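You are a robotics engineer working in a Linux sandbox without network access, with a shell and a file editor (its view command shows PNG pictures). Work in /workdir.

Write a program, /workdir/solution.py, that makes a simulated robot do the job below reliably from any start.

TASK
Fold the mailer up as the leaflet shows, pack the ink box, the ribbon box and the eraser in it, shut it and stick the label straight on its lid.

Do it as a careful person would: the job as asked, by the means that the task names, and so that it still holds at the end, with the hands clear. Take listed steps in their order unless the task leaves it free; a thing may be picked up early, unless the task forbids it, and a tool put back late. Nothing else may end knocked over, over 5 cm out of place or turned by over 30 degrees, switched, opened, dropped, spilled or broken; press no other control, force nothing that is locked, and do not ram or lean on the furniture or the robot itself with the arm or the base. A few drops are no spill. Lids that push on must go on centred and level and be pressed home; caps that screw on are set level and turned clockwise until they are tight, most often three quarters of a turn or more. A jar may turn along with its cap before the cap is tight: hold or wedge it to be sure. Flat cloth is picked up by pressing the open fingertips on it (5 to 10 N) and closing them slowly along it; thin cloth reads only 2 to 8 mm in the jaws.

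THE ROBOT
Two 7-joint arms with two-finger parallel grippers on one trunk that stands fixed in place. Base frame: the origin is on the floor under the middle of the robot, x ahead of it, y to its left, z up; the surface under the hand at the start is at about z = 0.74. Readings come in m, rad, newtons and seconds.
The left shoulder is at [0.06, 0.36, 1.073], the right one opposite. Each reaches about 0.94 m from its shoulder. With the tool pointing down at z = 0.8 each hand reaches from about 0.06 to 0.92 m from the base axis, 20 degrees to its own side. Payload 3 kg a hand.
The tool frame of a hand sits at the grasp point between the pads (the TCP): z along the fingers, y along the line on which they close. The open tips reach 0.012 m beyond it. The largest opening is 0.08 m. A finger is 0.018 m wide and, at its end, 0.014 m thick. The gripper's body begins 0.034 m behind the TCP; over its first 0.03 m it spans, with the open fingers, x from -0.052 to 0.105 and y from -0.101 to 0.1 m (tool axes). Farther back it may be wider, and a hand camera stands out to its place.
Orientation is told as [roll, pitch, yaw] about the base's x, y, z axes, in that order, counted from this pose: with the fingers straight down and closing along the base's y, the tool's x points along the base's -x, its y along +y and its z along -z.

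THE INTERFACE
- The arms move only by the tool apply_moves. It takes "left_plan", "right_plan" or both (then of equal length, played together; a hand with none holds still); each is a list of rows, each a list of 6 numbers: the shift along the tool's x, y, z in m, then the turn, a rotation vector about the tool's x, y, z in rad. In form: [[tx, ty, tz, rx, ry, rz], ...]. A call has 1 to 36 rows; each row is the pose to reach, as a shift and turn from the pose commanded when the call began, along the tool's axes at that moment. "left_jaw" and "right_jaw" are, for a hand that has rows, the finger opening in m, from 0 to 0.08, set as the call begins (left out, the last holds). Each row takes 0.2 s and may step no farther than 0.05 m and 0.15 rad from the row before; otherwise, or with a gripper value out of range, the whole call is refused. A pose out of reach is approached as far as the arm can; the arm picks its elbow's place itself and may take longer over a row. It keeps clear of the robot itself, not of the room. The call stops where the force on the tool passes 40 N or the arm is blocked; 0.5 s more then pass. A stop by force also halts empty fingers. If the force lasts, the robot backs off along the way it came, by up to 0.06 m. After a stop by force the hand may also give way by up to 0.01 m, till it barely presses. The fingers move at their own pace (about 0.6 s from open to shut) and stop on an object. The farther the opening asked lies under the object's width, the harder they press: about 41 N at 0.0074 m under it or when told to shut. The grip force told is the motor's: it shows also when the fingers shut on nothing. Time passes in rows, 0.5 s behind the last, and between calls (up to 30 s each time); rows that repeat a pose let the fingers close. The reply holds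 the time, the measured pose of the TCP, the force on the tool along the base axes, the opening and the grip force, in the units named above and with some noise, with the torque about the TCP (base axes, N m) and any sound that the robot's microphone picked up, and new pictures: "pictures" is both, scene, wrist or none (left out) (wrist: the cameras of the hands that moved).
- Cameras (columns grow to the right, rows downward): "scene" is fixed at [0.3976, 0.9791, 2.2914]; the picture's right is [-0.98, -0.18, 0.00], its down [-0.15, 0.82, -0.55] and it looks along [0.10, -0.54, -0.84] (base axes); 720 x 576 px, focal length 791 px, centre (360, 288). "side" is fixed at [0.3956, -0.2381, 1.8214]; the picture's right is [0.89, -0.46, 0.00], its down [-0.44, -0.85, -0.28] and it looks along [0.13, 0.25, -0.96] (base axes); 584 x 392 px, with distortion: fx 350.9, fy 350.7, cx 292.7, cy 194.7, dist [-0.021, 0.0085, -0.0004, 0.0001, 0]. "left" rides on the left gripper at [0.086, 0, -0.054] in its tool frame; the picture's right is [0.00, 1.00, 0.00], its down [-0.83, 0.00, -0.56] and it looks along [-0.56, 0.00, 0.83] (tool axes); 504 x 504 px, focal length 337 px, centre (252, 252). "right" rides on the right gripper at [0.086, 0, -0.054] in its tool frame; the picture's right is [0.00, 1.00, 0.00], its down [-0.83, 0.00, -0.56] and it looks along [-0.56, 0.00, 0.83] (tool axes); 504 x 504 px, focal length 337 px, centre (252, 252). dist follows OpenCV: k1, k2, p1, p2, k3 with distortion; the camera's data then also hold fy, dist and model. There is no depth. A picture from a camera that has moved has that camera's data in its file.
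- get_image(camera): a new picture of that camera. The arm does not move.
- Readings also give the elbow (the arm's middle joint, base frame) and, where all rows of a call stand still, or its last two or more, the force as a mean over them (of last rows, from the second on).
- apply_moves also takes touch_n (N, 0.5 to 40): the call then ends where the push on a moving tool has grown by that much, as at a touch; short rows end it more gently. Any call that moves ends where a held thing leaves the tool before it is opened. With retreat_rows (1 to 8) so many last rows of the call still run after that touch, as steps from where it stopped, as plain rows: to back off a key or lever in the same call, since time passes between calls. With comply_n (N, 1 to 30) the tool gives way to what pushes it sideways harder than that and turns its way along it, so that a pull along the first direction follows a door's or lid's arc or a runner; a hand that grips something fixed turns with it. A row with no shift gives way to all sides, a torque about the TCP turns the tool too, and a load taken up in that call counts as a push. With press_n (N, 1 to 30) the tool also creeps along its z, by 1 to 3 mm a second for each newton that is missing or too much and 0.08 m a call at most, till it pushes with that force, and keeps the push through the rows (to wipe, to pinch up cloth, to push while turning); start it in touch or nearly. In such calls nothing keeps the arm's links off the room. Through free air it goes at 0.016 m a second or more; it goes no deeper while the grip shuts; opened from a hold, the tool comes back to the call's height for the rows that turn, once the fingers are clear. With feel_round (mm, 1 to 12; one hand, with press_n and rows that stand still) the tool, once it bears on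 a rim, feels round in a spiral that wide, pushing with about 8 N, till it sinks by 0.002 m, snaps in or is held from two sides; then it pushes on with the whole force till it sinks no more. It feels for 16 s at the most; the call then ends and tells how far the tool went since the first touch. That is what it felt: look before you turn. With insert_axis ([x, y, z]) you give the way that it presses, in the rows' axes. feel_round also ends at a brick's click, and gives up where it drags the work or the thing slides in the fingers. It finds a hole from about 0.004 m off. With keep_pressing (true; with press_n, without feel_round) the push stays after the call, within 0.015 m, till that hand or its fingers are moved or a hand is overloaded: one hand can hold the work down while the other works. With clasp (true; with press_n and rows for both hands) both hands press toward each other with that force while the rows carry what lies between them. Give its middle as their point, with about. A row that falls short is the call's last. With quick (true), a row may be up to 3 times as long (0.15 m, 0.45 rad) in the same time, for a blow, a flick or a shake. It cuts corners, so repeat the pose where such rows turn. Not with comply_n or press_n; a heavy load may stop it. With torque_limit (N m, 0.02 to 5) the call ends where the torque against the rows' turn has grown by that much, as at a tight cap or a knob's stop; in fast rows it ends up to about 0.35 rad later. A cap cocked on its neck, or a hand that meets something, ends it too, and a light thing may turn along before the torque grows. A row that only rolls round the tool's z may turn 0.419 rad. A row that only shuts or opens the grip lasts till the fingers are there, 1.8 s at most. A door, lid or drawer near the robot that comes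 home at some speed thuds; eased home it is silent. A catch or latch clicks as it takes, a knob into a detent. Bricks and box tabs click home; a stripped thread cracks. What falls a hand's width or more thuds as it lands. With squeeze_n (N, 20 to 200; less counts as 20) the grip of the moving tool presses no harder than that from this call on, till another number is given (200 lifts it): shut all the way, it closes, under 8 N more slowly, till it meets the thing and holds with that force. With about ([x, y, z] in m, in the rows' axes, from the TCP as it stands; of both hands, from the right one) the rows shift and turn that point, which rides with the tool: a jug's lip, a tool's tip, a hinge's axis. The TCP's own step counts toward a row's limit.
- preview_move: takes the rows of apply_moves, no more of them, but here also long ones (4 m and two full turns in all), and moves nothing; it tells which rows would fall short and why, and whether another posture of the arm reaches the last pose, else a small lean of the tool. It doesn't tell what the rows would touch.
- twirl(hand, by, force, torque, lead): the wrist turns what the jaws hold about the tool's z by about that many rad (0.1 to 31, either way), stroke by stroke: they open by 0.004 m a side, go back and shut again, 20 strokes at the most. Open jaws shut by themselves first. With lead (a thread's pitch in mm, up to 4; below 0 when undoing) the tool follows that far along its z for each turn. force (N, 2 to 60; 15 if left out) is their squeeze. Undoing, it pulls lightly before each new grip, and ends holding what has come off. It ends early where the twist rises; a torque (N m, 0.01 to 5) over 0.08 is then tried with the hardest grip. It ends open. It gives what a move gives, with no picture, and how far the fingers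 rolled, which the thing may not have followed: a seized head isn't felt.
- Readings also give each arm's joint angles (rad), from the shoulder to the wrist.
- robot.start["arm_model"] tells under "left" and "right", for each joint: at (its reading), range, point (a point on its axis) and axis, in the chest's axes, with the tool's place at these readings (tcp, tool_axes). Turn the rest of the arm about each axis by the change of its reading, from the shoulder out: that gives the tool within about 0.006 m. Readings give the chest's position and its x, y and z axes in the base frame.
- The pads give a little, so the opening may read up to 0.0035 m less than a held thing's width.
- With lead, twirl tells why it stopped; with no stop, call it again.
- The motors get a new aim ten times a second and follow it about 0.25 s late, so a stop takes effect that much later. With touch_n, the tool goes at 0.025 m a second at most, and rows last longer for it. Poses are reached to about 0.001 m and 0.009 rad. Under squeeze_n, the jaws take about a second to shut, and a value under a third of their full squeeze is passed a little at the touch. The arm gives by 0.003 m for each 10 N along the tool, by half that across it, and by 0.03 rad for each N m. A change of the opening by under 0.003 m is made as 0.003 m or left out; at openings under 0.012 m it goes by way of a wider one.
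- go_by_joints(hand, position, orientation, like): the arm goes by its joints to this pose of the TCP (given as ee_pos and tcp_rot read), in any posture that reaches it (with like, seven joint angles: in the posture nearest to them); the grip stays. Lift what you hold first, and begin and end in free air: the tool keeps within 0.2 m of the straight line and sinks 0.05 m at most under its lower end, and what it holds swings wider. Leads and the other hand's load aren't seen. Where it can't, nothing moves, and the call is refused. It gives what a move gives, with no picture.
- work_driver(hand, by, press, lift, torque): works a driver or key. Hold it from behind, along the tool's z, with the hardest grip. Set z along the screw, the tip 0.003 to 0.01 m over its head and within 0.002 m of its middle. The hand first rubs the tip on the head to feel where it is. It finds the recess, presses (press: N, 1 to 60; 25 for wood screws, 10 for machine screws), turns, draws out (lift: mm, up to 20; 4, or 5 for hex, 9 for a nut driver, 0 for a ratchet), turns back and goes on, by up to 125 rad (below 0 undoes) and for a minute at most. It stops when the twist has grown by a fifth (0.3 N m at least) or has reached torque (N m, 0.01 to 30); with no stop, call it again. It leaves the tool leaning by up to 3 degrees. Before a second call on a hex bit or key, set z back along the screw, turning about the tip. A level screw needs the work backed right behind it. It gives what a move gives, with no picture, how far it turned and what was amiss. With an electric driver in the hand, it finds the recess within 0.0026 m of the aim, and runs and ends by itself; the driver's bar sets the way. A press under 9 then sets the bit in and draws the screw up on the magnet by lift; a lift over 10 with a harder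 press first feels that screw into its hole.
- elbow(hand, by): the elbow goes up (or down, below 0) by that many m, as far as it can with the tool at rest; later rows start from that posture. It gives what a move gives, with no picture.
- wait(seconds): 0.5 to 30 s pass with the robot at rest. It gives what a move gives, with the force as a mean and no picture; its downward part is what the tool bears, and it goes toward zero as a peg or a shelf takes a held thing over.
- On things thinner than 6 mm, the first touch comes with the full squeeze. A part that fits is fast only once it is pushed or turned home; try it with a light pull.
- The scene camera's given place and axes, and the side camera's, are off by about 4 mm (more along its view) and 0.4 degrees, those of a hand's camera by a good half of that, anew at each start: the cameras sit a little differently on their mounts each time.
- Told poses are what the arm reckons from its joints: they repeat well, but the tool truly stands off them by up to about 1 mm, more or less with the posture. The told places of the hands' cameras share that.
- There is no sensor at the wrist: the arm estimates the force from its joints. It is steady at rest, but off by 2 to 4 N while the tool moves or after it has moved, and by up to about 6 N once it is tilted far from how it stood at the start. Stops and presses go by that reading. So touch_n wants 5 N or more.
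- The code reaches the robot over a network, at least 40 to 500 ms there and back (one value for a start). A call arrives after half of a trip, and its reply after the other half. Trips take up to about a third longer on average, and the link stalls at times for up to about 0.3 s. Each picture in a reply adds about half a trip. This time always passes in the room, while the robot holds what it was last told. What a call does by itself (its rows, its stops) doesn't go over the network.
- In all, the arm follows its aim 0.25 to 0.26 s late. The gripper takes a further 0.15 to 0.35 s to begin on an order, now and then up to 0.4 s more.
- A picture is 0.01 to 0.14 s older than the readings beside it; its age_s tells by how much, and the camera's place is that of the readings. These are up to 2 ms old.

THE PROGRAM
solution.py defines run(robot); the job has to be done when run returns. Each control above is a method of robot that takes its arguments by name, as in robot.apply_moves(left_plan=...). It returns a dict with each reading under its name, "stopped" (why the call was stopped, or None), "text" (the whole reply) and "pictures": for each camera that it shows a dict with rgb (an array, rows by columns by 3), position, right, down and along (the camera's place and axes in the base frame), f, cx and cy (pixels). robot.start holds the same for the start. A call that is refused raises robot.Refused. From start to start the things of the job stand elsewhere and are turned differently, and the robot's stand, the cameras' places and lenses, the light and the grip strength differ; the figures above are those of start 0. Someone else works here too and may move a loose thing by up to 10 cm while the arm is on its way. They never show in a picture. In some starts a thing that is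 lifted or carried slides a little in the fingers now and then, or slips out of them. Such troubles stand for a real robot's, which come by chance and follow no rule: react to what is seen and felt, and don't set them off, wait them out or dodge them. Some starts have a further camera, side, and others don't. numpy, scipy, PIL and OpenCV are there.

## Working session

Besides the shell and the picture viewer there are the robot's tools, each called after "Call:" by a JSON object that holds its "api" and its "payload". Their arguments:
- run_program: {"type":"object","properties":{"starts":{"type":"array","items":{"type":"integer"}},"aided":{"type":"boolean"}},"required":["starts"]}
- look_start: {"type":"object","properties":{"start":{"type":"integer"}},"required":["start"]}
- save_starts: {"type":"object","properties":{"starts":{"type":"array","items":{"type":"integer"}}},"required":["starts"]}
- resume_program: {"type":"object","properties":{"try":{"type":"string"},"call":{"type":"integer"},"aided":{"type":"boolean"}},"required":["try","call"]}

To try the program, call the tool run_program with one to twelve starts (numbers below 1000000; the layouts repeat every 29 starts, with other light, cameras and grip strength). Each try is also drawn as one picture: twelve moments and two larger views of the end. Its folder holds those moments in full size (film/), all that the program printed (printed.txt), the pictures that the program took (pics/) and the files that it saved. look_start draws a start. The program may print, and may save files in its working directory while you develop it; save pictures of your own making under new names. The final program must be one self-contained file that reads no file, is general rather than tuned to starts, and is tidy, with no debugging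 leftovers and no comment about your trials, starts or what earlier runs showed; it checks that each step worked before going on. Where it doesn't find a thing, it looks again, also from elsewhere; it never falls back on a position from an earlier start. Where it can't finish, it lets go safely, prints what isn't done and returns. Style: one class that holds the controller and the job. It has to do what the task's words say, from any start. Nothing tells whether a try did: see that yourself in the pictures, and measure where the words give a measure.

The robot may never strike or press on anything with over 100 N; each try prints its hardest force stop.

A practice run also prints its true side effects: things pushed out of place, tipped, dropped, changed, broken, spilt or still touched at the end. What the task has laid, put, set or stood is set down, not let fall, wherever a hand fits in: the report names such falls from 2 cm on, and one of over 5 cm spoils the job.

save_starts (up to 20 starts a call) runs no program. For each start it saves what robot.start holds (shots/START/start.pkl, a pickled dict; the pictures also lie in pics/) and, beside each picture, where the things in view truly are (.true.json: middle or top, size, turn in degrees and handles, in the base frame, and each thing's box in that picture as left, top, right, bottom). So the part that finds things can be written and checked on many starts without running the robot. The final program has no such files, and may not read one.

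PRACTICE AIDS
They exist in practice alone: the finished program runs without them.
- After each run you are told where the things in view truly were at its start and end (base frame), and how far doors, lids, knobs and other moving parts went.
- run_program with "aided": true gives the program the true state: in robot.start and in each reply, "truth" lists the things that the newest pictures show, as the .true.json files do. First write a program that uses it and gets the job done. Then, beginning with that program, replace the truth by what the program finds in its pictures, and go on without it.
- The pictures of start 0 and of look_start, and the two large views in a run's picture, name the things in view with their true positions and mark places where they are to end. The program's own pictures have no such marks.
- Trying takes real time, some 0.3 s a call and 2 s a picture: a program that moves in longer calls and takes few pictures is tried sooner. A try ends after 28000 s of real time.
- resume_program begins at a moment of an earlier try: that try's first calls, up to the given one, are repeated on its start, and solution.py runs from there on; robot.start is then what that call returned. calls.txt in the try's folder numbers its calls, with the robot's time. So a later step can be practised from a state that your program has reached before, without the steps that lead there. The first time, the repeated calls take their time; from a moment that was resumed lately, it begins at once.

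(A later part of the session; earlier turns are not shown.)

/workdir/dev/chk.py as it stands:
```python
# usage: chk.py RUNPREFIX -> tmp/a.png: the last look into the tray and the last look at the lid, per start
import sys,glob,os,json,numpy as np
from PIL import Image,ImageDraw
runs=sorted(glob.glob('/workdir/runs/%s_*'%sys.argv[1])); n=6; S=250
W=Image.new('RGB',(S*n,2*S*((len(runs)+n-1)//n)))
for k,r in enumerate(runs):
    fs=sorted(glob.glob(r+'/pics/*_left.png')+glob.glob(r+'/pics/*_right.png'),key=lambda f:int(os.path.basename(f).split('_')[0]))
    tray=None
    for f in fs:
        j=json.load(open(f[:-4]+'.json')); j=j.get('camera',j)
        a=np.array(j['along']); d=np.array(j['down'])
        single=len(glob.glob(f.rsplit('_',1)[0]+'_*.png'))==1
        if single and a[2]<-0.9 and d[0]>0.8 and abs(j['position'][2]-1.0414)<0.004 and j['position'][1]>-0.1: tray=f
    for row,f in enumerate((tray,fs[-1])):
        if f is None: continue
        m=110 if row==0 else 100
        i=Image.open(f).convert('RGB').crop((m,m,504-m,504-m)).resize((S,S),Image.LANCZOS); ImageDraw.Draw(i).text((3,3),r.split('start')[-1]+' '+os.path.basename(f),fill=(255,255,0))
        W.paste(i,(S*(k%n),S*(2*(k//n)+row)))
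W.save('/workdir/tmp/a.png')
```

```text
truly, at the start (base frame, m): mailer middle [0.475, -0.057, 0.741], turned -82.0 degrees; ink box middle [0.33, 0.28, 0.749], turned 89.0 degrees; mailer inside top [0.479, -0.057, 0.743], turned -82.0 degrees; ribbon box middle [0.523, 0.218, 0.748], turned -14.0 degrees; eraser middle [0.287, -0.267, 0.748], turned -151.0 degrees; label middle [0.377, -0.411, 0.799], turned -88.0 degrees; mailer left lid wing middle [0.619, 0.066, 0.741], turned to 0.0 degrees (shut 90.0, open 0.0); mailer right inner wall middle [0.5, -0.24, 0.741], turned to -0.0 degrees (shut 90.0, open 0.0); mailer left back ear middle [0.538, 0.065, 0.741], turned to 0.0 degrees (shut 90.0, open 0.0); mailer right wall top middle [0.496, -0.21, 0.741], turned to -0.0 degrees (shut 90.0, open 0.0); mailer right back ear middle [0.568, -0.158, 0.741], turned to 0.0 degrees (shut 90.0, open 0.0); mailer right outer wall middle [0.492, -0.178, 0.741], turned to -0.0 degrees (shut 90.0, open 0.0); label feeder middle [0.415, -0.41, 0.775], turned -88.0 degrees; mailer right lid wing middle [0.647, -0.137, 0.741], turned to 0.0 degrees (shut 90.0, open 0.0); mailer left inner wall middle [0.45, 0.126, 0.741], turned to -0.0 degrees (shut 90.0, open 0.0); mailer left wall top middle [0.455, 0.095, 0.741], turned to -0.0 degrees (shut 90.0, open 0.0)
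truly, at the end (base frame, m): mailer middle [0.457, 0.039, 0.741], turned -85.0 degrees; ink box middle [0.457, 0.081, 0.752], turned -175.0 degrees; mailer inside top [0.461, 0.04, 0.743], turned -85.0 degrees; ribbon box middle [0.465, -0.003, 0.751], turned 5.0 degrees; eraser middle [0.466, 0.037, 0.751], turned -175.0 degrees; label middle [0.455, 0.019, 0.798], turned -84.0 degrees; label feeder middle [0.414, -0.41, 0.775], turned -88.0 degrees; mailer left wall top middle [0.449, 0.129, 0.799], turned to 87.6 degrees (shut 90.0, open 0.0); mailer left outer wall middle [0.449, 0.133, 0.77], turned to 89.5 degrees (shut 90.0, open 0.0); mailer left back ear middle [0.478, 0.132, 0.768], turned to 89.4 degrees (shut 90.0, open 0.0); mailer left inner wall middle [0.45, 0.125, 0.771], turned to 91.6 degrees (shut 90.0, open 0.0); mailer left lid wing middle [0.452, 0.116, 0.776], turned to 103.2 degrees (shut 90.0, open 0.0); mailer left front ear middle [0.42, 0.127, 0.769], turned to 89.4 degrees (shut 90.0, open 0.0); mailer right wall top middle [0.465, -0.05, 0.799], turned to 87.1 degrees (shut 90.0, open 0.0); mailer right outer wall middle [0.466, -0.054, 0.77], turned to 89.5 degrees (shut 90.0, open 0.0); mailer right front ear middle [0.436, -0.053, 0.769], turned to 89.4 degrees (shut 90.0, open 0.0)
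truly, parts that move: mailer left lid wing turns from 90 (shut) to 0 (open) degrees: 0 at the start, 0 to 172 on the way, 103.2 at the end; mailer right inner wall turns from 90 (shut) to 0 (open) degrees: -0 at the start, -0.1 to 154.5 on the way, 92.1 at the end; mailer left back ear turns from 90 (shut) to 0 (open) degrees: 0 at the start, -1.4 to 150.3 on the way, 89.4 at the end; mailer right wall top turns from 90 (shut) to 0 (open) degrees: -0 at the start, -0.5 to 90.2 on the way, 87.1 at the end; mailer right back ear turns from 90 (shut) to 0 (open) degrees: 0 at the start, -1.4 to 147.1 on the way, 89.4 at the end; mailer right outer wall turns from 90 (shut) to 0 (open) degrees: -0 at the start, -1.9 to 90.5 on the way, 89.5 at the end; mailer right lid wing turns from 90 (shut) to 0 (open) degrees: 0 at the start, -0.3 to 172 on the way, 92.3 at the end; mailer left inner wall turns from 90 (shut) to 0 (open) degrees: -0 at the start, -0 to 154.6 on the way, 91.6 at the end
trouble: the ribbon box was not caught
done

start 459: the program ran to its end; ended at 1323 s after 634 calls; force stops 0; side effects: none; picture: runs/173_start459/film.png
truly, at the start (base frame, m): mailer middle [0.348, -0.107, 0.741], turned -74.0 degrees; ink box middle [0.369, 0.189, 0.749], turned 75.0 degrees; mailer inside top [0.352, -0.106, 0.743], turned -74.0 degrees; ribbon box middle [0.52, 0.144, 0.748], turned 113.0 degrees; eraser middle [0.239, -0.312, 0.748], turned 71.0 degrees; label middle [0.518, -0.308, 0.799], turned -70.0 degrees; mailer left lid wing middle [0.472, 0.036, 0.741], turned to 0.0 degrees (shut 90.0, open 0.0); label feeder middle [0.553, -0.296, 0.775], turned -70.0 degrees; mailer left back ear middle [0.392, 0.023, 0.741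], turned to 0.0 degrees (shut 90.0, open 0.0); mailer lid middle [0.501, -0.062, 0.741], turned to -0.0 degrees (shut 90.0, open 0.0); mailer tuck flap middle [0.572, -0.042, 0.741], turned to -0.0 degrees (shut 90.0, open 0.0); mailer back wall middle [0.425, -0.084, 0.741], turned to -0.0 degrees (shut 90.0, open 0.0); mailer left outer wall middle [0.314, 0.01, 0.741], turned to -0.0 degrees (shut 90.0, open 0.0); mailer left wall top middle [0.305, 0.041, 0.741], turned to -0.0 degrees (shut 90.0, open 0.0); mailer left inner wall middle [0.297, 0.071, 0.741], turned to -0.0 degrees (shut 90.0, open 0.0); leaflet middle [0.782, 0.008, 0.873], turned -92.0 degrees
truly, at the end (base frame, m): mailer middle [0.388, 0.041, 0.741], turned -85.0 degrees; ink box middle [0.393, 0.082, 0.752], turned -175.0 degrees; mailer inside top [0.392, 0.041, 0.743], turned -85.0 degrees; ribbon box middle [0.394, -0.002, 0.751], turned -176.0 degrees; eraser middle [0.398, 0.038, 0.751], turned 5.0 degrees; label middle [0.391, 0.02, 0.798], turned -85.0 degrees; label feeder middle [0.553, -0.296, 0.775], turned -70.0 degrees; mailer left wall top middle [0.38, 0.131, 0.799], turned to 87.9 degrees (shut 90.0, open 0.0); mailer left back ear middle [0.408, 0.133, 0.768], turned to 89.4 degrees (shut 90.0, open 0.0); mailer left outer wall middle [0.38, 0.134, 0.77], turned to 89.5 degrees (shut 90.0, open 0.0); mailer left inner wall middle [0.38, 0.127, 0.771], turned to 91.4 degrees (shut 90.0, open 0.0); mailer left lid wing middle [0.382, 0.118, 0.776], turned to 103.2 degrees (shut 90.0, open 0.0); mailer right wall top middle [0.396, -0.049, 0.799], turned to 87.7 degrees (shut 90.0, open 0.0); mailer left front ear middle [0.351, 0.128, 0.769], turned to 89.4 degrees (shut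 90.0, open 0.0); mailer right outer wall middle [0.397, -0.052, 0.77], turned to 89.5 degrees (shut 90.0, open 0.0); mailer right back ear middle [0.425, -0.046, 0.768], turned to 89.4 degrees (shut 90.0, open 0.0)
truly, parts that move: mailer left lid wing turns from 90 (shut) to 0 (open) degrees: 0 at the start, -0.5 to 172 on the way, 103.2 at the end; mailer left back ear turns from 90 (shut) to 0 (open) degrees: 0 at the start, 0 to 142.9 on the way, 89.4 at the end; mailer lid turns from 90 (shut) to 0 (open) degrees: -0 at the start, -58.2 to 91.5 on the way, 91.5 at the end; mailer tuck flap turns from 90 (shut) to 0 (open) degrees: -0 at the start, -2.5 to 113.3 on the way, 88 at the end; mailer back wall turns from 90 (shut) to 0 (open) degrees: -0 at the start, -0 to 91.3 on the way, 91.2 at the end; mailer left outer wall turns from 90 (shut) to 0 (open) degrees: -0 at the start, -0 to 90.5 on the way, 89.5 at the end; mailer left wall top turns from 90 (shut) to 0 (open) degrees: -0 at the start, -1.7 to 90 on the way, 87.9 at the end; mailer left inner wall turns from 90 (shut) to 0 (open) degrees: -0 at the start, -0 to 154.6 on the way, 91.4 at the end
trouble: the eraser was not caught
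done

start 461: the program ran to its end; ended at 1166 s after 556 calls; force stops 0; side effects: none; picture: runs/173_start461/film.png
truly, at the start (base frame, m): mailer middle [0.333, 0.085, 0.741], turned -101.0 degrees; ink box middle [0.45, 0.395, 0.749], turned 92.0 degrees; mailer inside top [0.337, 0.085, 0.743], turned -101.0 degrees; ribbon box middle [0.617, 0.31, 0.748], turned -163.0 degrees; eraser middle [0.339, -0.237, 0.748], turned 115.0 degrees; label middle [0.522, -0.169, 0.799], turned -93.0 degrees; label feeder middle [0.559, -0.171, 0.775], turned -93.0 degrees; mailer left inner wall middle [0.37, 0.267, 0.741], turned to -0.0 degrees (shut 90.0, open 0.0); mailer left wall top middle [0.363, 0.236, 0.741], turned to -0.0 degrees (shut 90.0, open 0.0); mailer left back ear middle [0.432, 0.18, 0.741], turned to 0.0 degrees (shut 90.0, open 0.0); mailer left outer wall middle [0.357, 0.205, 0.741], turned to -0.0 degrees (shut 90.0, open 0.0); mailer left lid wing middle [0.509, 0.155, 0.741], turned to 0.0 degrees (shut 90.0, open 0.0); mailer right lid wing middle [0.468, -0.047, 0.741], turned to 0.0 degrees (shut 90.0, open 0.0); mailer tuck flap middle [0.562, 0.039, 0.741], turned to -0.0 degrees (shut 90.0, open 0.0); mailer left front ear middle [0.278, 0.211, 0.741], turned to -0.0 degrees (shut 90.0, open 0.0); mailer lid middle [0.488, 0.054, 0.741], turned to -0.0 degrees (shut 90.0, open 0.0)
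truly, at the end (base frame, m): mailer middle [0.434, 0.196, 0.741], turned -88.0 degrees; ink box middle [0.436, 0.236, 0.752], turned -178.0 degrees; mailer inside top [0.438, 0.196, 0.743], turned -88.0 degrees; ribbon box middle [0.437, 0.153, 0.751], turned -179.0 degrees; eraser middle [0.441, 0.192, 0.751], turned 2.0 degrees; label middle [0.435, 0.176, 0.798], turned -88.0 degrees; label feeder middle [0.559, -0.171, 0.775], turned -93.0 degrees; mailer left wall top middle [0.432, 0.286, 0.799], turned to 87.9 degrees (shut 90.0, open 0.0); mailer left outer wall middle [0.432, 0.289, 0.77], turned to 89.5 degrees (shut 90.0, open 0.0); mailer left back ear middle [0.461, 0.287, 0.768], turned to 89.4 degrees (shut 90.0, open 0.0); mailer left inner wall middle [0.432, 0.282, 0.771], turned to 91.4 degrees (shut 90.0, open 0.0); mailer left lid wing middle [0.433, 0.273, 0.776], turned to 103.3 degrees (shut 90.0, open 0.0); mailer left front ear middle [0.403, 0.285, 0.769], turned to 89.4 degrees (shut 90.0, open 0.0)
truly, parts that move: mailer left inner wall turns from 90 (shut) to 0 (open) degrees: -0 at the start, -0 to 154.5 on the way, 91.4 at the end; mailer left wall top turns from 90 (shut) to 0 (open) degrees: -0 at the start, -0.6 to 90.1 on the way, 87.9 at the end; mailer left back ear turns from 90 (shut) to 0 (open) degrees: 0 at the start, -1.3 to 148.9 on the way, 89.4 at the end; mailer left outer wall turns from 90 (shut) to 0 (open) degrees: -0 at the start, -0 to 90.4 on the way, 89.5 at the end; mailer left lid wing turns from 90 (shut) to 0 (open) degrees: 0 at the start, 0 to 172 on the way, 103.3 at the end; mailer right lid wing turns from 90 (shut) to 0 (open) degrees: 0 at the start, -0.1 to 172 on the way, 91.6 at the end;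 mailer tuck flap turns from 90 (shut) to 0 (open) degrees: -0 at the start, -2.6 to 113.1 on the way, 88 at the end; mailer left front ear turns from 90 (shut) to 0 (open) degrees: -0 at the start, -37.2 to 144.7 on the way, 89.4 at the end
done
```

```bash
cd /workdir; python3 dev/chk.py 173
```

```text
(no output)
```

View /workdir/tmp/a.png

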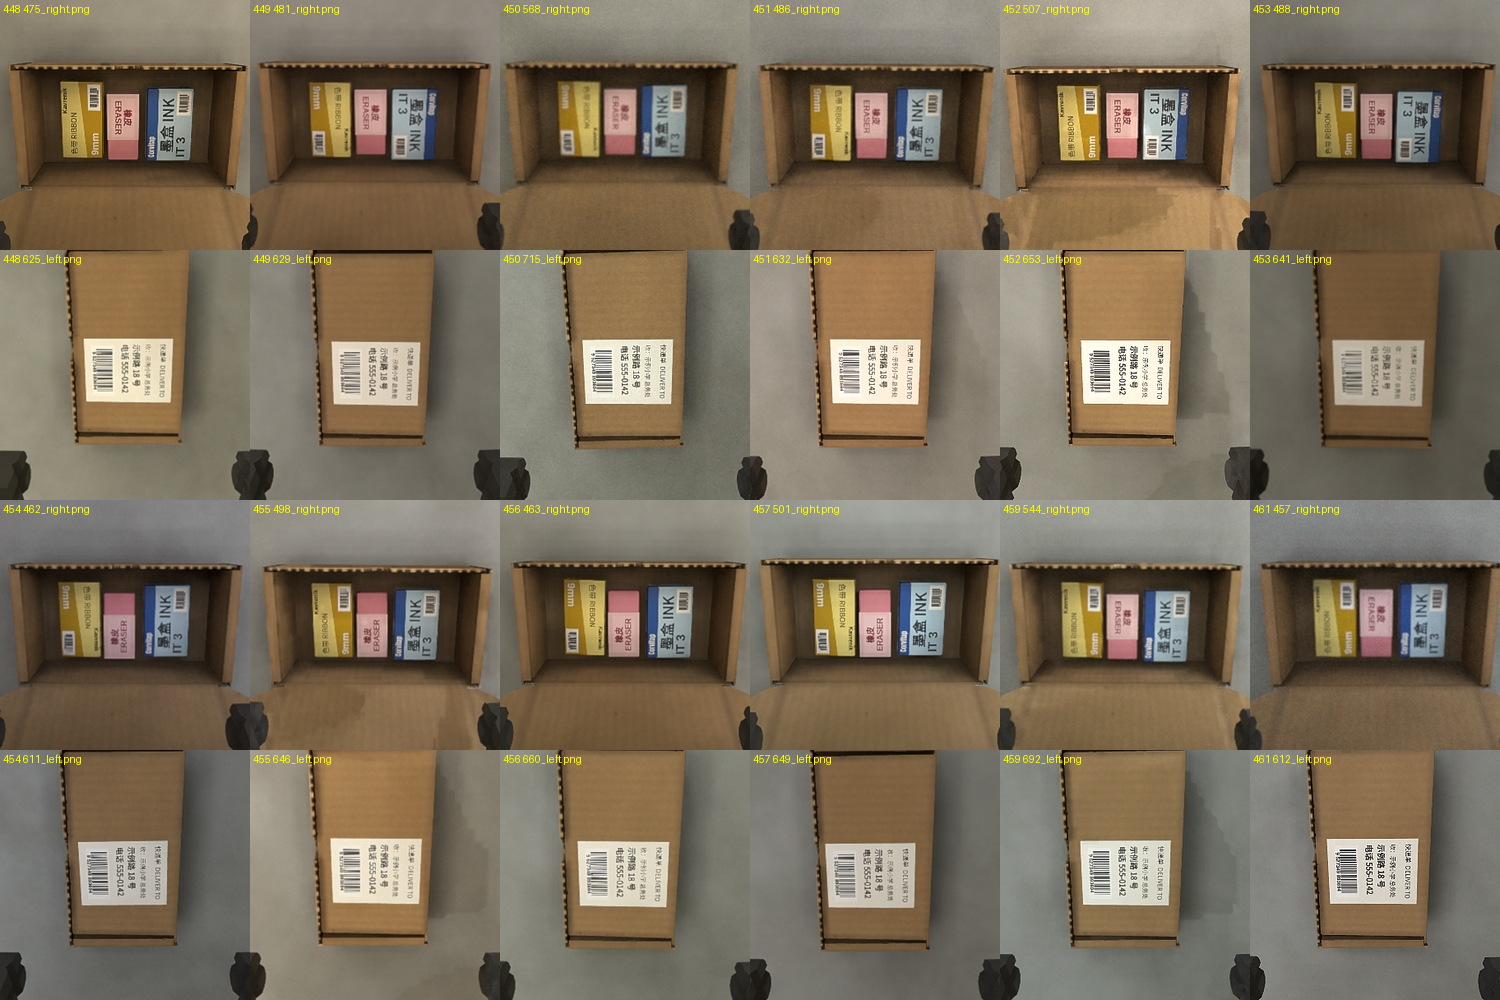

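Call:
{"api": "run_program", "payload": {"starts": [462,465,467,469,471]}}

```text
start 462: the program ran to its end; ended at 1257 s after 554 calls; force stops 0; side effects: none; picture: runs/174_start462/film.png
truly, at the start (base frame, m): mailer middle [0.411, 0.074, 0.741], turned -140.0 degrees; ink box middle [0.429, 0.342, 0.749], turned 23.0 degrees; mailer inside top [0.414, 0.071, 0.743], turned -140.0 degrees; ribbon box middle [0.596, 0.353, 0.748], turned -35.0 degrees; eraser middle [0.301, -0.212, 0.748], turned 48.0 degrees; label middle [0.487, -0.239, 0.799], turned -107.0 degrees; mailer left inner wall middle [0.552, 0.194, 0.741], turned to -0.0 degrees (shut 90.0, open 0.0); mailer left wall top middle [0.528, 0.173, 0.741], turned to -0.0 degrees (shut 90.0, open 0.0); mailer left front ear middle [0.445, 0.206, 0.741], turned to -0.0 degrees (shut 90.0, open 0.0); mailer left outer wall middle [0.504, 0.153, 0.741], turned to -0.0 degrees (shut 90.0, open 0.0); mailer left back ear middle [0.547, 0.087, 0.741], turned to 0.0 degrees (shut 90.0, open 0.0); mailer front wall middle [0.359, 0.134, 0.741], turned to 0.0 degrees (shut 90.0, open 0.0); label feeder middle [0.523, -0.25, 0.775], turned -107.0 degrees; mailer tuck flap middle [0.562, -0.104, 0.741], turned to -0.0 degrees (shut 90.0, open 0.0); mailer left lid wing middle [0.592, 0.019, 0.741], turned to 0.0 degrees (shut 90.0, open 0.0); mailer back wall middle [0.463, 0.013, 0.741], turned to -0.0 degrees (shut 90.0, open 0.0)
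truly, at the end (base frame, m): mailer middle [0.392, 0.135, 0.741], turned -86.0 degrees; ink box middle [0.392, 0.175, 0.752], turned 4.0 degrees; mailer inside top [0.396, 0.135, 0.743], turned -86.0 degrees; ribbon box middle [0.396, 0.091, 0.751], turned 3.0 degrees; eraser middle [0.4, 0.13, 0.751], turned 4.0 degrees; label middle [0.395, 0.114, 0.798], turned -86.0 degrees; label feeder middle [0.523, -0.25, 0.775], turned -107.0 degrees; mailer left wall top middle [0.385, 0.225, 0.799], turned to 88.4 degrees (shut 90.0, open 0.0); mailer left back ear middle [0.414, 0.227, 0.768], turned to 89.4 degrees (shut 90.0, open 0.0); mailer left outer wall middle [0.385, 0.228, 0.77], turned to 89.5 degrees (shut 90.0, open 0.0); mailer left inner wall middle [0.386, 0.221, 0.771], turned to 90.9 degrees (shut 90.0, open 0.0); mailer left lid wing middle [0.387, 0.212, 0.776], turned to 103.3 degrees (shut 90.0, open 0.0); mailer left front ear middle [0.356, 0.222, 0.769], turned to 89.4 degrees (shut 90.0, open 0.0)
truly, parts that move: mailer left inner wall turns from 90 (shut) to 0 (open) degrees: -0 at the start, -0 to 154.5 on the way, 90.9 at the end; mailer left wall top turns from 90 (shut) to 0 (open) degrees: -0 at the start, -0.4 to 90.6 on the way, 88.4 at the end; mailer left front ear turns from 90 (shut) to 0 (open) degrees: -0 at the start, -36.6 to 146.3 on the way, 89.4 at the end; mailer left outer wall turns from 90 (shut) to 0 (open) degrees: -0 at the start, -0 to 90.4 on the way, 89.5 at the end; mailer left back ear turns from 90 (shut) to 0 (open) degrees: 0 at the start, 0 to 147 on the way, 89.4 at the end; mailer front wall turns from 90 (shut) to 0 (open) degrees: 0 at the start, 0 to 151.5 on the way, 89.3 at the end; mailer tuck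 flap turns from 90 (shut) to 0 (open) degrees: -0 at the start, -2.7 to 113.4 on the way, 88 at the end; mailer left lid wing turns from 90 (shut) to 0 (open) degrees: 0 at the start, -0.5 to 172 on the way, 103.3 at the end
done

start 465: the program ran to its end; ended at 1194 s after 554 calls; force stops 0; side effects: none; picture: runs/174_start465/film.png
truly, at the start (base frame, m): mailer middle [0.391, -0.034, 0.741], turned -96.0 degrees; ink box middle [0.596, 0.282, 0.749], turned -81.0 degrees; mailer inside top [0.395, -0.034, 0.743], turned -96.0 degrees; ribbon box middle [0.394, 0.29, 0.748], turned 144.0 degrees; eraser middle [0.387, -0.313, 0.748], turned 104.0 degrees; label middle [0.531, -0.258, 0.799], turned -121.0 degrees; label feeder middle [0.564, -0.277, 0.775], turned -121.0 degrees; mailer right lid wing middle [0.538, -0.153, 0.741], turned to 0.0 degrees (shut 90.0, open 0.0); mailer right back ear middle [0.457, -0.154, 0.741], turned to 0.0 degrees (shut 90.0, open 0.0); mailer right inner wall middle [0.372, -0.218, 0.741], turned to -0.0 degrees (shut 90.0, open 0.0); mailer right wall top middle [0.375, -0.187, 0.741], turned to -0.0 degrees (shut 90.0, open 0.0); mailer right outer wall middle [0.378, -0.155, 0.741], turned to -0.0 degrees (shut 90.0, open 0.0); mailer lid middle [0.549, -0.05, 0.741], turned to -0.0 degrees (shut 90.0, open 0.0); mailer tuck flap middle [0.623, -0.058, 0.741], turned to -0.0 degrees (shut 90.0, open 0.0); mailer back wall middle [0.471, -0.042, 0.741], turned to -0.0 degrees (shut 90.0, open 0.0); mailer right front ear middle [0.301, -0.137, 0.741], turned to -0.0 degrees (shut 90.0, open 0.0)
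truly, at the end (base frame, m): mailer middle [0.386, 0.082, 0.741], turned -86.0 degrees; ink box middle [0.388, 0.123, 0.752], turned 4.0 degrees; mailer inside top [0.39, 0.082, 0.743], turned -86.0 degrees; ribbon box middle [0.39, 0.038, 0.751], turned -176.0 degrees; eraser middle [0.39, 0.08, 0.751], turned 3.0 degrees; label middle [0.388, 0.063, 0.798], turned -87.0 degrees; label feeder middle [0.564, -0.277, 0.775], turned -121.0 degrees; mailer left wall top middle [0.38, 0.172, 0.799], turned to 88.1 degrees (shut 90.0, open 0.0); mailer left back ear middle [0.408, 0.174, 0.768], turned to 89.4 degrees (shut 90.0, open 0.0); mailer left outer wall middle [0.379, 0.175, 0.77], turned to 89.5 degrees (shut 90.0, open 0.0); mailer left inner wall middle [0.38, 0.168, 0.771], turned to 91.2 degrees (shut 90.0, open 0.0); mailer left lid wing middle [0.382, 0.159, 0.776], turned to 103.3 degrees (shut 90.0, open 0.0); mailer left front ear middle [0.35, 0.17, 0.769], turned to 89.4 degrees (shut 90.0, open 0.0)
truly, parts that move: mailer right lid wing turns from 90 (shut) to 0 (open) degrees: 0 at the start, -0.4 to 172 on the way, 91.2 at the end; mailer right back ear turns from 90 (shut) to 0 (open) degrees: 0 at the start, 0 to 146.2 on the way, 89.4 at the end; mailer right inner wall turns from 90 (shut) to 0 (open) degrees: -0 at the start, -0.1 to 154.6 on the way, 91.9 at the end; mailer right wall top turns from 90 (shut) to 0 (open) degrees: -0 at the start, -1.5 to 90.3 on the way, 87.4 at the end; mailer right outer wall turns from 90 (shut) to 0 (open) degrees: -0 at the start, -0.1 to 90.5 on the way, 89.5 at the end; mailer lid turns from 90 (shut) to 0 (open) degrees: -0 at the start, -58.4 to 91.5 on the way, 91.5 at the end; mailer tuck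 flap turns from 90 (shut) to 0 (open) degrees: -0 at the start, -2.6 to 112.8 on the way, 88 at the end; mailer back wall turns from 90 (shut) to 0 (open) degrees: -0 at the start, -0 to 91.3 on the way, 91.2 at the end
done

start 467: the program ran to its end; ended at 100 s after 60 calls; force stops 0; side effects: none; picture: runs/174_start467/film.png
truly, at the start (base frame, m): mailer middle [0.555, 0.04, 0.741], turned -76.0 degrees; ink box middle [0.466, 0.297, 0.749], turned -122.0 degrees; mailer inside top [0.558, 0.041, 0.743], turned -76.0 degrees; ribbon box middle [0.593, 0.362, 0.748], turned 146.0 degrees; eraser middle [0.466, -0.362, 0.748], turned -115.0 degrees; label middle [0.744, -0.151, 0.799], turned -110.0 degrees; mailer right inner wall middle [0.598, -0.14, 0.741], turned to -0.0 degrees (shut 90.0, open 0.0); mailer right wall top middle [0.591, -0.11, 0.741], turned to -0.0 degrees (shut 90.0, open 0.0); mailer left inner wall middle [0.511, 0.219, 0.741], turned to -0.0 degrees (shut 90.0, open 0.0); label feeder middle [0.779, -0.164, 0.775], turned -110.0 degrees; mailer right outer wall middle [0.584, -0.079, 0.741], turned to -0.0 degrees (shut 90.0, open 0.0); mailer left wall top middle [0.518, 0.189, 0.741], turned to -0.0 degrees (shut 90.0, open 0.0); mailer right back ear middle [0.658, -0.051, 0.741], turned to 0.0 degrees (shut 90.0, open 0.0); mailer left outer wall middle [0.526, 0.158, 0.741], turned to -0.0 degrees (shut 90.0, open 0.0); mailer left front ear middle [0.452, 0.13, 0.741], turned to -0.0 degrees (shut 90.0, open 0.0); mailer right front ear middle [0.505, -0.088, 0.741], turned to -0.0 degrees (shut 90.0, open 0.0)
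truly, at the end (base frame, m): mailer middle [0.555, 0.04, 0.741], turned -76.0 degrees; ink box middle [0.466, 0.297, 0.749], turned -122.0 degrees; mailer inside top [0.558, 0.041, 0.743], turned -76.0 degrees; ribbon box middle [0.593, 0.362, 0.748], turned 146.0 degrees; eraser middle [0.466, -0.362, 0.748], turned -115.0 degrees; label middle [0.744, -0.151, 0.799], turned -110.0 degrees; mailer back wall middle [0.632, 0.059, 0.741], turned to -0.0 degrees (shut 90.0, open 0.0); mailer right inner wall middle [0.598, -0.14, 0.741], turned to -0.0 degrees (shut 90.0, open 0.0); mailer left back ear middle [0.604, 0.168, 0.741], turned to 0.0 degrees (shut 90.0, open 0.0); mailer lid middle [0.709, 0.077, 0.741], turned to -0.0 degrees (shut 90.0, open 0.0); mailer right back ear middle [0.658, -0.051, 0.741], turned to 0.0 degrees (shut 90.0, open 0.0); mailer left outer wall middle [0.526, 0.158, 0.741], turned to -0.0 degrees (shut 90.0, open 0.0); mailer front wall middle [0.477, 0.021, 0.741], turned to 0.0 degrees (shut 90.0, open 0.0); mailer right wall top middle [0.591, -0.11, 0.741], turned to -0.0 degrees (shut 90.0, open 0.0); label feeder middle [0.779, -0.164, 0.775], turned -110.0 degrees; mailer right outer wall middle [0.584, -0.079, 0.741], turned to -0.0 degrees (shut 90.0, open 0.0)
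truly, parts that move: mailer right inner wall turns from 90 (shut) to 0 (open) degrees: -0 at the start, -0 to -0 on the way, -0 at the end; mailer right wall top turns from 90 (shut) to 0 (open) degrees: -0 at the start, -0 to -0 on the way, -0 at the end; mailer left inner wall turns from 90 (shut) to 0 (open) degrees: -0 at the start, -0 to -0 on the way, -0 at the end; mailer right outer wall turns from 90 (shut) to 0 (open) degrees: -0 at the start, -0 to -0 on the way, -0 at the end; mailer left wall top turns from 90 (shut) to 0 (open) degrees: -0 at the start, -0 to -0 on the way, -0 at the end; mailer right back ear turns from 90 (shut) to 0 (open) degrees: 0 at the start, 0 to 0 on the way, 0 at the end; mailer left outer wall turns from 90 (shut) to 0 (open) degrees: -0 at the start, -0 to -0 on the way, -0 at the end; mailer left front ear turns from 90 (shut) to 0 (open) degrees: -0 at the start, -0 to -0 on the way, -0 at the end
  return _methods._mean(a, axis=axis, dtype=dtype,
  ret = um.true_divide(
trouble: the blank and the three items were not all found
trouble: the blank and the three items were not all found
not done: prepare, raise walls, turn ears in, roll sides, pack items, shut lid, stick label

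start 469: the program ran to its end; ended at 1208 s after 552 calls; force stops 0; side effects: none; picture: runs/174_start469/film.png
truly, at the start (base frame, m): mailer middle [0.343, 0.099, 0.741], turned -89.0 degrees; ink box middle [0.6, 0.305, 0.749], turned 147.0 degrees; mailer inside top [0.347, 0.099, 0.743], turned -89.0 degrees; ribbon box middle [0.447, 0.388, 0.748], turned -24.0 degrees; eraser middle [0.38, -0.286, 0.748], turned -8.0 degrees; label middle [0.559, -0.169, 0.799], turned -73.0 degrees; label feeder middle [0.595, -0.158, 0.775], turned -73.0 degrees; leaflet middle [0.782, 0.029, 0.873], turned -88.0 degrees; mailer left lid wing middle [0.501, 0.204, 0.741], turned to 0.0 degrees (shut 90.0, open 0.0); mailer left back ear middle [0.42, 0.213, 0.741], turned to 0.0 degrees (shut 90.0, open 0.0); mailer left inner wall middle [0.341, 0.284, 0.741], turned to -0.0 degrees (shut 90.0, open 0.0); mailer left wall top middle [0.341, 0.253, 0.741], turned to -0.0 degrees (shut 90.0, open 0.0); mailer right lid wing middle [0.503, -0.001, 0.741], turned to 0.0 degrees (shut 90.0, open 0.0); mailer left outer wall middle [0.342, 0.221, 0.741], turned to -0.0 degrees (shut 90.0, open 0.0); mailer right back ear middle [0.423, -0.012, 0.741], turned to 0.0 degrees (shut 90.0, open 0.0); mailer lid middle [0.501, 0.101, 0.741], turned to -0.0 degrees (shut 90.0, open 0.0)
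truly, at the end (base frame, m): mailer middle [0.392, 0.166, 0.741], turned -87.0 degrees; ink box middle [0.393, 0.207, 0.752], turned -176.0 degrees; mailer inside top [0.396, 0.166, 0.743], turned -87.0 degrees; ribbon box middle [0.397, 0.123, 0.751], turned 3.0 degrees; eraser middle [0.401, 0.165, 0.751], turned 3.0 degrees; label middle [0.393, 0.146, 0.798], turned -87.0 degrees; label feeder middle [0.595, -0.158, 0.775], turned -73.0 degrees; mailer left wall top middle [0.387, 0.256, 0.799], turned to 88.6 degrees (shut 90.0, open 0.0); mailer left back ear middle [0.416, 0.257, 0.768], turned to 89.4 degrees (shut 90.0, open 0.0); mailer left outer wall middle [0.387, 0.259, 0.77], turned to 89.5 degrees (shut 90.0, open 0.0); mailer left inner wall middle [0.388, 0.252, 0.771], turned to 90.7 degrees (shut 90.0, open 0.0); mailer left lid wing middle [0.389, 0.243, 0.776], turned to 103.2 degrees (shut 90.0, open 0.0); mailer left front ear middle [0.358, 0.254, 0.769], turned to 89.4 degrees (shut 90.0, open 0.0)
truly, parts that move: mailer left lid wing turns from 90 (shut) to 0 (open) degrees: 0 at the start, 0 to 172 on the way, 103.2 at the end; mailer left back ear turns from 90 (shut) to 0 (open) degrees: 0 at the start, -0.6 to 148.1 on the way, 89.4 at the end; mailer left inner wall turns from 90 (shut) to 0 (open) degrees: -0 at the start, -0 to 154.4 on the way, 90.7 at the end; mailer left wall top turns from 90 (shut) to 0 (open) degrees: -0 at the start, -0.5 to 91 on the way, 88.6 at the end; mailer right lid wing turns from 90 (shut) to 0 (open) degrees: 0 at the start, -0.6 to 172 on the way, 92 at the end; mailer left outer wall turns from 90 (shut) to 0 (open) degrees: -0 at the start, -0 to 90.4 on the way, 89.5 at the end; mailer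 right back ear turns from 90 (shut) to 0 (open) degrees: 0 at the start, -0.6 to 145.7 on the way, 89.4 at the end; mailer lid turns from 90 (shut) to 0 (open) degrees: -0 at the start, -58 to 91.5 on the way, 91.5 at the end
done

start 471: the program ran to its end; ended at 1248 s after 570 calls; force stops 0; side effects: none; picture: runs/174_start471/film.png
truly, at the start (base frame, m): mailer middle [0.363, 0.064, 0.741], turned -100.0 degrees; ink box middle [0.329, 0.321, 0.749], turned 30.0 degrees; mailer inside top [0.366, 0.064, 0.743], turned -100.0 degrees; ribbon box middle [0.566, 0.289, 0.748], turned -138.0 degrees; eraser middle [0.325, -0.27, 0.748], turned 105.0 degrees; label middle [0.449, -0.319, 0.799], turned -118.0 degrees; label feeder middle [0.482, -0.337, 0.775], turned -118.0 degrees; mailer left lid wing middle [0.537, 0.138, 0.741], turned to 0.0 degrees (shut 90.0, open 0.0); mailer left inner wall middle [0.395, 0.246, 0.741], turned to -0.0 degrees (shut 90.0, open 0.0); mailer left back ear middle [0.46, 0.161, 0.741], turned to 0.0 degrees (shut 90.0, open 0.0); mailer left wall top middle [0.389, 0.216, 0.741], turned to -0.0 degrees (shut 90.0, open 0.0); mailer right lid wing middle [0.501, -0.064, 0.741], turned to 0.0 degrees (shut 90.0, open 0.0); mailer left outer wall middle [0.384, 0.185, 0.741], turned to -0.0 degrees (shut 90.0, open 0.0); mailer right back ear middle [0.42, -0.06, 0.741], turned to 0.0 degrees (shut 90.0, open 0.0); mailer right inner wall middle [0.33, -0.118, 0.741], turned to -0.0 degrees (shut 90.0, open 0.0); mailer right wall top middle [0.336, -0.087, 0.741], turned to -0.0 degrees (shut 90.0, open 0.0)
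truly, at the end (base frame, m): mailer middle [0.397, 0.043, 0.741], turned -85.0 degrees; ink box middle [0.396, 0.088, 0.752], turned 5.0 degrees; mailer inside top [0.401, 0.044, 0.743], turned -85.0 degrees; ribbon box middle [0.401, 0.002, 0.751], turned -176.0 degrees; eraser middle [0.407, 0.042, 0.751], turned 6.0 degrees; label middle [0.399, 0.023, 0.798], turned -86.0 degrees; label feeder middle [0.482, -0.336, 0.775], turned -118.0 degrees; mailer left wall top middle [0.389, 0.133, 0.799], turned to 88.2 degrees (shut 90.0, open 0.0); mailer left back ear middle [0.417, 0.135, 0.768], turned to 89.4 degrees (shut 90.0, open 0.0); mailer left outer wall middle [0.388, 0.136, 0.77], turned to 89.5 degrees (shut 90.0, open 0.0); mailer left inner wall middle [0.389, 0.129, 0.771], turned to 91.1 degrees (shut 90.0, open 0.0); mailer left lid wing middle [0.391, 0.12, 0.776], turned to 103.2 degrees (shut 90.0, open 0.0); mailer left front ear middle [0.359, 0.13, 0.769], turned to 89.4 degrees (shut 90.0, open 0.0); mailer right wall top middle [0.405, -0.047, 0.799], turned to 87.1 degrees (shut 90.0, open 0.0); mailer right outer wall middle [0.405, -0.05, 0.77], turned to 89.5 degrees (shut 90.0, open 0.0); mailer right back ear middle [0.433, -0.044, 0.768], turned to 89.4 degrees (shut 90.0, open 0.0)
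truly, parts that move: mailer left lid wing turns from 90 (shut) to 0 (open) degrees: 0 at the start, 0 to 172 on the way, 103.2 at the end; mailer left inner wall turns from 90 (shut) to 0 (open) degrees: -0 at the start, -0 to 154.5 on the way, 91.1 at the end; mailer left back ear turns from 90 (shut) to 0 (open) degrees: 0 at the start, -1.4 to 146.7 on the way, 89.4 at the end; mailer left wall top turns from 90 (shut) to 0 (open) degrees: -0 at the start, -1.6 to 90.7 on the way, 88.2 at the end; mailer right lid wing turns from 90 (shut) to 0 (open) degrees: 0 at the start, 0 to 172 on the way, 91.6 at the end; mailer left outer wall turns from 90 (shut) to 0 (open) degrees: -0 at the start, -0 to 90.5 on the way, 89.5 at the end; mailer right back ear turns from 90 (shut) to 0 (open) degrees: 0 at the start, -1.6 to 147 on the way, 89.4 at the end; mailer right inner wall turns from 90 (shut) to 0 (open) degrees: -0 at the start, -0.1 to 154.5 on the way, 92.2 at the end
done
```

```bash
cd /workdir; ls runs/174_start467/pics | head -20; python3 - <<'EOF'
import cv2, glob, numpy as np
fs=sorted(f for f in glob.glob('runs/174_start467/pics/*.png') if 'left' in f or 'right' in f)[:8]
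ims=[cv2.resize(cv2.imread(f),(378,378)) for f in fs]
for i,f in zip(ims,fs): cv2.putText(i,f.split('/')[-1],(4,14),0,.5,(0,255,255))
cv2.imwrite('tmp/a.png',np.vstack([np.hstack(ims[:4]),np.hstack(ims[4:8])]))
EOF
cat src/c_vision.py; cat dev/sv410.py
```

```text
000_left.json
000_left.png
000_right.json
000_right.png
000_scene.json
000_scene.png
000_side.json
000_side.png
005_left.json
005_left.png
005_right.json
005_right.png
011_left.json
011_left.png
011_right.json
011_right.png
017_left.json
017_left.png
017_right.json
017_right.png
    # ---------------------------------------------------------------- seeing

    def camera(self, view):
        """The calibrated pose of the camera that took the picture."""
        return view['told'] @ self.mount[view['hand']]

    def project(self, view, points):
        local = apply(np.linalg.inv(self.camera(view)), points)
        return view['f'] * local[..., :2] / np.maximum(local[..., 2:], 1) + (view['cx'], view['cy']) - PIXEL

    @staticmethod
    def sample(image, pixels, outside=0):
        pixels = pixels.astype(np.float32)
        return cv2.remap(image, pixels[..., 0], pixels[..., 1], cv2.INTER_LINEAR, borderValue=outside)

    @staticmethod
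    def paint(image, pixels, value=1):
        """Fills the convex hull of the pixels."""
        cv2.fillConvexPoly(image, cv2.convexHull(np.round(16 * pixels.clip(-4000, 4000)).astype(np.int32)),
                           value, shift=4)

    def hand_parts(self, name):
        """The corners of boxes that enclose the hand."""
        half = 500 * self.reading[name + '_opening']
        boxes = [[(-12, 12), (sign * (half - 2), sign * (half + depth)), span]
                 for sign in (-1, 1) for depth, span in ((18, (-20, 2)), (30, (-50, -18)))]
        boxes += [[(-30, 30), (-105, 105), (-115, -44)], [(-55, 108), (-22, 22), (-105, -50)],
                  [(-55, 55), (-55, 55), (-280, -115)]]
        return [apply(self.measured(name), corners(*box)) for box in boxes]

    def develop(self, name, picture):
        """A picture with its camera, its colours relative to the table's, and where no hand hides the view."""
        axes = np.array([picture['right'], picture['down'], picture['along']]).T
        told = pose(1000 * np.array(picture['position']), Rotation.from_matrix(axes).as_matrix())
        view = {'hand': name, 'told': told, 'f': picture['f'], 'cx': picture['cx'], 'cy': picture['cy']}
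        hidden = np.zeros(picture['rgb'].shape[:2], np.uint8)
        ahead = np.linalg.inv(view['told'])
        for owner in HANDS:
            for part in self.hand_parts(owner)[:4 if owner == name else None]:
                if apply(ahead, part)[:, 2].min() > 5:
                    self.paint(hidden, self.project(view, part))
        view['clear'] = 1 - cv2.dilate(hidden, np.ones((9, 9), np.uint8))
        rgb = cv2.GaussianBlur(picture['rgb'].astype(np.float32), (0, 0), 0.7) + 2
        if name not in self.grey:
            pixels = self.project(view, GRID[(abs(GRID[..., 0] - 550) < 150) & (abs(GRID[..., 1]) < 500)][None])
            colours = self.sample(rgb, pixels)[self.sample(view['clear'], pixels) > 0]
            shares = colours / colours.sum(1, keepdims=True)
            grey = np.full(3, 1 / 3)
            for width in (0.07, 0.04, 0.02, 0.02):
                grey = np.median(shares[np.linalg.norm(shares - grey, axis=1) < width], axis=0)
            self.grey[name] = 3 * grey
        rgb /= self.grey[name].astype(np.float32)
        view['light'] = rgb.mean(2)
        view['level'] = np.median(view['light'])
        red, green, blue = np.moveaxis(rgb / view['light'][..., None], 2, 0)
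        view['tint'] = np.dstack([(red - blue) / 2, (red + blue) / 2 - green])
        view['card'] = self.cardness(view)
        return view

    def look(self, names=HANDS):
        """Fresh views from these hands."""
        self.reading = self.robot.apply_moves(**{name + '_plan': [[0.0] * 6] for name in names}, pictures='wrist')
        return [self.develop(name, self.reading['pictures'][name]) for name in names]

    def cardness(self, view):
        """From 0 to 1: how much each pixel has the card's colour."""
        brown = self.brown[view['hand']]
        share = view['tint'] @ brown / (brown @ brown)
        aside = np.linalg.norm(view['tint'] - share[..., None] * brown, axis=2)
        return (np.clip((share - 0.3) / 0.4, 0, 1) * (aside < 0.1) * (share < 1.9)).astype(np.float32)

    @staticmethod
    def panel_frames(base, angle):
        frames = {'base': base}
        for name in HINGES:
            parent, (x, y), hinge, _ = PANELS[name]
            point = (x * hinge, y * hinge, CARD / 2)
            frames[name] = frames[parent] @ pose(point, spin(np.radians(angle[name]) * np.array([y, -x, 0])), point)
        return frames

    @staticmethod
    def panel_corners(frames, name, height):
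        outline = PANELS[name][3]
        return apply(frames[name], np.c_[outline, np.full(len(outline), height)])

    def silhouette(self, view, frames):
        mask = np.zeros_like(view['clear'])
        for name in frames:
            self.paint(mask, self.project(view, np.r_[self.panel_corners(frames, name, 0),
                                                      self.panel_corners(frames, name, CARD)]))
        return mask

    def outline_errors(self, view, frames, window):
        """Points on the model's outline, their panels, how far the card's edge is seen outside them (px),
        and how they move in that direction (px per mm)."""
        points, normals, owners = [], [], []
        for name in frames:
            outline = self.panel_corners(frames, name, CARD / 2)
            pixels = self.project(view, outline)
            edges = np.roll(pixels, -1, 0) - pixels
            lengths = np.linalg.norm(edges, axis=1) + 1e-9
            outward = edges[:, ::-1] * [1, -1] / lengths[:, None]
            outward *= np.sign(((pixels - pixels.mean(0)) * outward).sum())
            for a, b, normal, length in zip(outline, np.roll(outline, -1, 0), outward, lengths):
                count = int(min(length, np.linalg.norm(b - a)) / 4)
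                points.append(a + (np.arange(count)[:, None] + 0.5) / max(count, 1) * (b - a))
                normals += [normal] * count
                owners += [name] * count
        points, normals, owners = np.concatenate(points), np.array(normals), np.array(owners)
        pixels = self.project(view, points)
        slopes = np.stack([((self.project(view, points + 0.01 * step) - pixels) * normals).sum(1) * 100
                           for step in np.eye(3)], 1)
        thickness = abs((slopes * [frames[name][:3, 2] for name in owners]).sum(1)) * CARD / 2
        offsets = np.arange(-window, window) + 0.5
        lines = pixels[:, None] + (thickness[:, None] + offsets)[..., None] * normals[:, None]
        expected = self.sample(self.silhouette(view, frames), lines)
        keep = ((expected == (offsets < 0)) | (abs(offsets) < 2)).all(1) & self.sample(view['clear'], lines).all(1)
        errors = self.sample(view['card'], lines).sum(1) - window
        return points[keep], owners[keep], errors[keep], slopes[keep]

    def fit(self, views, loose=(), calibrate=False, windows=(16, 16, 10, 10, 6, 6, 4, 4, 4)):
        """Fits the mailer's place, the `loose` hinges and, if asked, the cameras' mounts to the card's outline.
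        Returns the share of the outline that agrees."""
        loose = list(loose)
        spreads = np.array([30, 30, 0.2] + [0.3] * len(loose) + ([3] * 3 + [0.005] * 3) * 2 * calibrate)
        carried = {name: [name] for name in PANELS}
        for name in HINGES[::-1]:
            carried[PANELS[name][0]] += carried[name]
        total = np.zeros(len(spreads))
        if calibrate:
            total[-12:] = np.ravel([[mount[:3, 3], Rotation.from_matrix(mount[:3, :3]).as_rotvec()]
                                    for mount in self.mount.values()])
        for window in windows:
            frames = self.panel_frames(self.base, self.angle)
            blocks, errors = [], []
            for view in views:
                points, owners, error, slopes = self.outline_errors(view, frames, window)
                block = np.zeros((len(points), len(spreads)))
                block[:, :2] = slopes[:, :2]
                block[:, 2] = np.cross(points - self.base[:3, 3], slopes)[:, 2]
                for column, name in enumerate(loose, 3):
                    _, (x, y), hinge, _ = PANELS[name]
                    arms = points - apply(frames[name], (x * hinge, y * hinge, CARD / 2))
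                    block[:, column] = (np.cross(arms, slopes) @ frames[name][:3, :3] @ (y, -x, 0)
                                        * np.isin(owners, carried[name]))
                if calibrate:
                    camera, first = self.camera(view), 3 + len(loose) + 6 * HANDS.index(view['hand'])
                    block[:, first:first + 3] = -slopes @ camera[:3, :3]
                    block[:, first + 3:first + 6] = -np.cross(points - camera[:3, 3], slopes) @ camera[:3, :3]
                blocks.append(block)
                errors.append(error)
            block, errors = np.concatenate(blocks), np.concatenate(errors)
            weights = 0.2 / (1 + (errors / (0.3 * window)) ** 2) ** (2 if window < 10 else 0.5)
            change = np.linalg.solve(block.T * weights @ block + np.diag(spreads ** -2.0),
                                     block.T @ (weights * errors) - total / spreads ** 2)
            total += change
            self.base = pose(self.base[:3, 3] + [*change[:2], 0], spin([0, 0, change[2]]) @ self.base[:3, :3])
            for name, step in zip(loose, change[3:]):
                self.angle[name] += np.degrees(step)
            for name, step in zip(HANDS, change[3 + len(loose):].reshape(-1, 6)):
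                self.mount[name] = self.mount[name] @ pose(step[:3], spin(step[3:]))
        return np.mean(abs(errors) < 2) if len(errors) > 30 else 0.0

    def overlap(self, views, place, angle):
        """How well the model covers the card in the views, were it in this place and these hinges changed."""
        frames = self.panel_frames(place, {**self.angle, **angle})
        return sum((2 * view['card'][self.silhouette(view, frames) & view['clear'] > 0] - 1).sum() for view in views)

    def find_item(self, views, item):
        """The item's frame, from the outline of its colour in the view that shows it best, or None."""
        length, width, height = ITEMS[item]
        block = corners((-length / 2, length / 2), (-width / 2, width / 2), (0, height))
        directions = np.array([cos(np.arange(0, 360, 10)), sin(np.arange(0, 360, 10))])
        best, found = 0.45, None
        for view in views:
            warm, pink = np.moveaxis(view['tint'], 2, 0)
            colour = {'ink box': warm < -0.07, 'ribbon box': (warm > 0.15) & (pink < -0.12),
                      'eraser': (warm > 0.03) & (pink > 0.09)}[item]
            colour = cv2.morphologyEx((colour & (view['light'] > 30)) * view['clear'], cv2.MORPH_OPEN,
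                                      np.ones((3, 3), np.uint8))
            pale = (view['light'] > 1.45 * view['level']) & (view['card'] < 0.5)
            mask = cv2.morphologyEx((colour | pale) & view['clear'], cv2.MORPH_OPEN, np.ones((3, 3), np.uint8))
            count, labels = cv2.connectedComponents(cv2.morphologyEx(mask, cv2.MORPH_CLOSE, np.ones((5, 5), np.uint8)))
            votes = np.bincount(labels[colour > 0], minlength=count)[1:]
            for label in [1 + index for index in np.argsort(-votes)[:3] if votes[index] > 80]:
                pixels = np.argwhere(labels == label)[:, ::-1]
                centre = self.ground(view, pixels.mean(0), height)
                if not 100 < centre[0] < 1000 or abs(centre[1]) > 700:
                    continue
                reach = pixels @ directions
                trusted = self.sample(view['clear'], (pixels[reach.argmax(0)] + 3 * directions.T)[None])[0]

                def errors(guess):
                    shown = self.project(view, apply(flat(*guess[:3]), block))
                    return np.r_[((shown @ directions).max(0) - reach.max(0) + guess[3]) * (0.05 + trusted), guess[3]]

                fits = [least_squares(errors, [*centre[:2], yaw, 0], loss='soft_l1') for yaw in (0, 60, 120)]
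                place = flat(*min(fits, key=lambda result: result.cost).x[:3])
                model, seen = np.zeros_like(mask), np.zeros_like(mask)
                self.paint(model, self.project(view, apply(place, block)))
                self.paint(seen, pixels)
                score = (model & seen).sum() / (model | seen).sum() * trusted.mean()
                if score > best:
                    best, found = score, place
        return found

    def ground(self, view, pixel, height):
        """Where the pixel's ray meets the level `height` above the table."""
        camera = self.camera(view)
        ray = camera[:3, :3] @ [*(pixel + PIXEL - (view['cx'], view['cy'])), view['f']]
        return camera[:3, 3] + ray * (TABLE + height - camera[2, 3]) / ray[2]

import sys,json,glob,numpy as np
from PIL import Image
exec(''.join(open(f).read() for f in sorted(glob.glob('/workdir/src/*.py'))))
run=sys.argv[1]; pairs=[tuple(a.split(',')) for a in sys.argv[2:]]
def pic(n,h):
    d=json.load(open(f'/workdir/runs/{run}/pics/{n}_{h}.json')); d['rgb']=np.array(Image.open(f'/workdir/runs/{run}/pics/{n}_{h}.png').convert('RGB')); return d
def reading(n):
    r={}
    for h in HANDS:
        d=pic(n,h); A=np.array([d['right'],d['down'],d['along']]).T
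        C=np.array([[0,1,0],[-.83,0,-.56],[-.56,0,.83]]).T; T=Rotation.from_matrix(A@np.linalg.inv(C)).as_matrix()
        r[h+'_ee_pos']=np.array(d['position'])-T@[.086,0,-.054]; r[h+'_tcp_rot']=Rotation.from_matrix(T@hand(180).T).as_euler('xyz'); r[h+'_opening']=.08
    return r
class R: pass
j=None; ims=[]; goal=None
for p in pairs:
    V=[]
    for n in p:
        rd=reading(n)
        if j is None: r=R(); r.start=rd; j=MailerJob(r); j.mark=lambda *a:None
        j.reading=rd; V+=[j.develop(h,pic(n,h)) for h in HANDS]
    j.overview=lambda s:V
    try: j.survey()
    except RuntimeError as e: print(p,e); continue
    goal=j.work_place(goal)
    print(p,j.base[:2,3].round(),round(heading(j.base)),'edge',j.edge,'goal',goal,'fresh',j.work_place(None),{k[0]:v[:2,3].round().tolist() for k,v in j.items.items()})
    im=np.uint8(np.clip(j.room*2+100,0,255)); im[j.room<0]=0; im=cv2.cvtColor(im,cv2.COLOR_GRAY2BGR)
    z=np.array(WORK_ZONE + [(-x, y) for x, y in WORK_ZONE[::-1]])
    cv2.polylines(im,[np.int32(j.cells(j.spread(z,goal)))],True,(0,0,255)); cv2.polylines(im,[np.int32(j.cells(j.spread(z,[375,0,-90])))],True,(0,200,0))
    ims.append(im[::-1,::-1])
while len(ims)%3: ims.append(ims[0]*0)
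cv2.imwrite('/workdir/tmp/a.png',cv2.resize(np.vstack([np.hstack(ims[i:i+3]) for i in range(0,len(ims),3)]),None,fx=1.5,fy=1.5))
```

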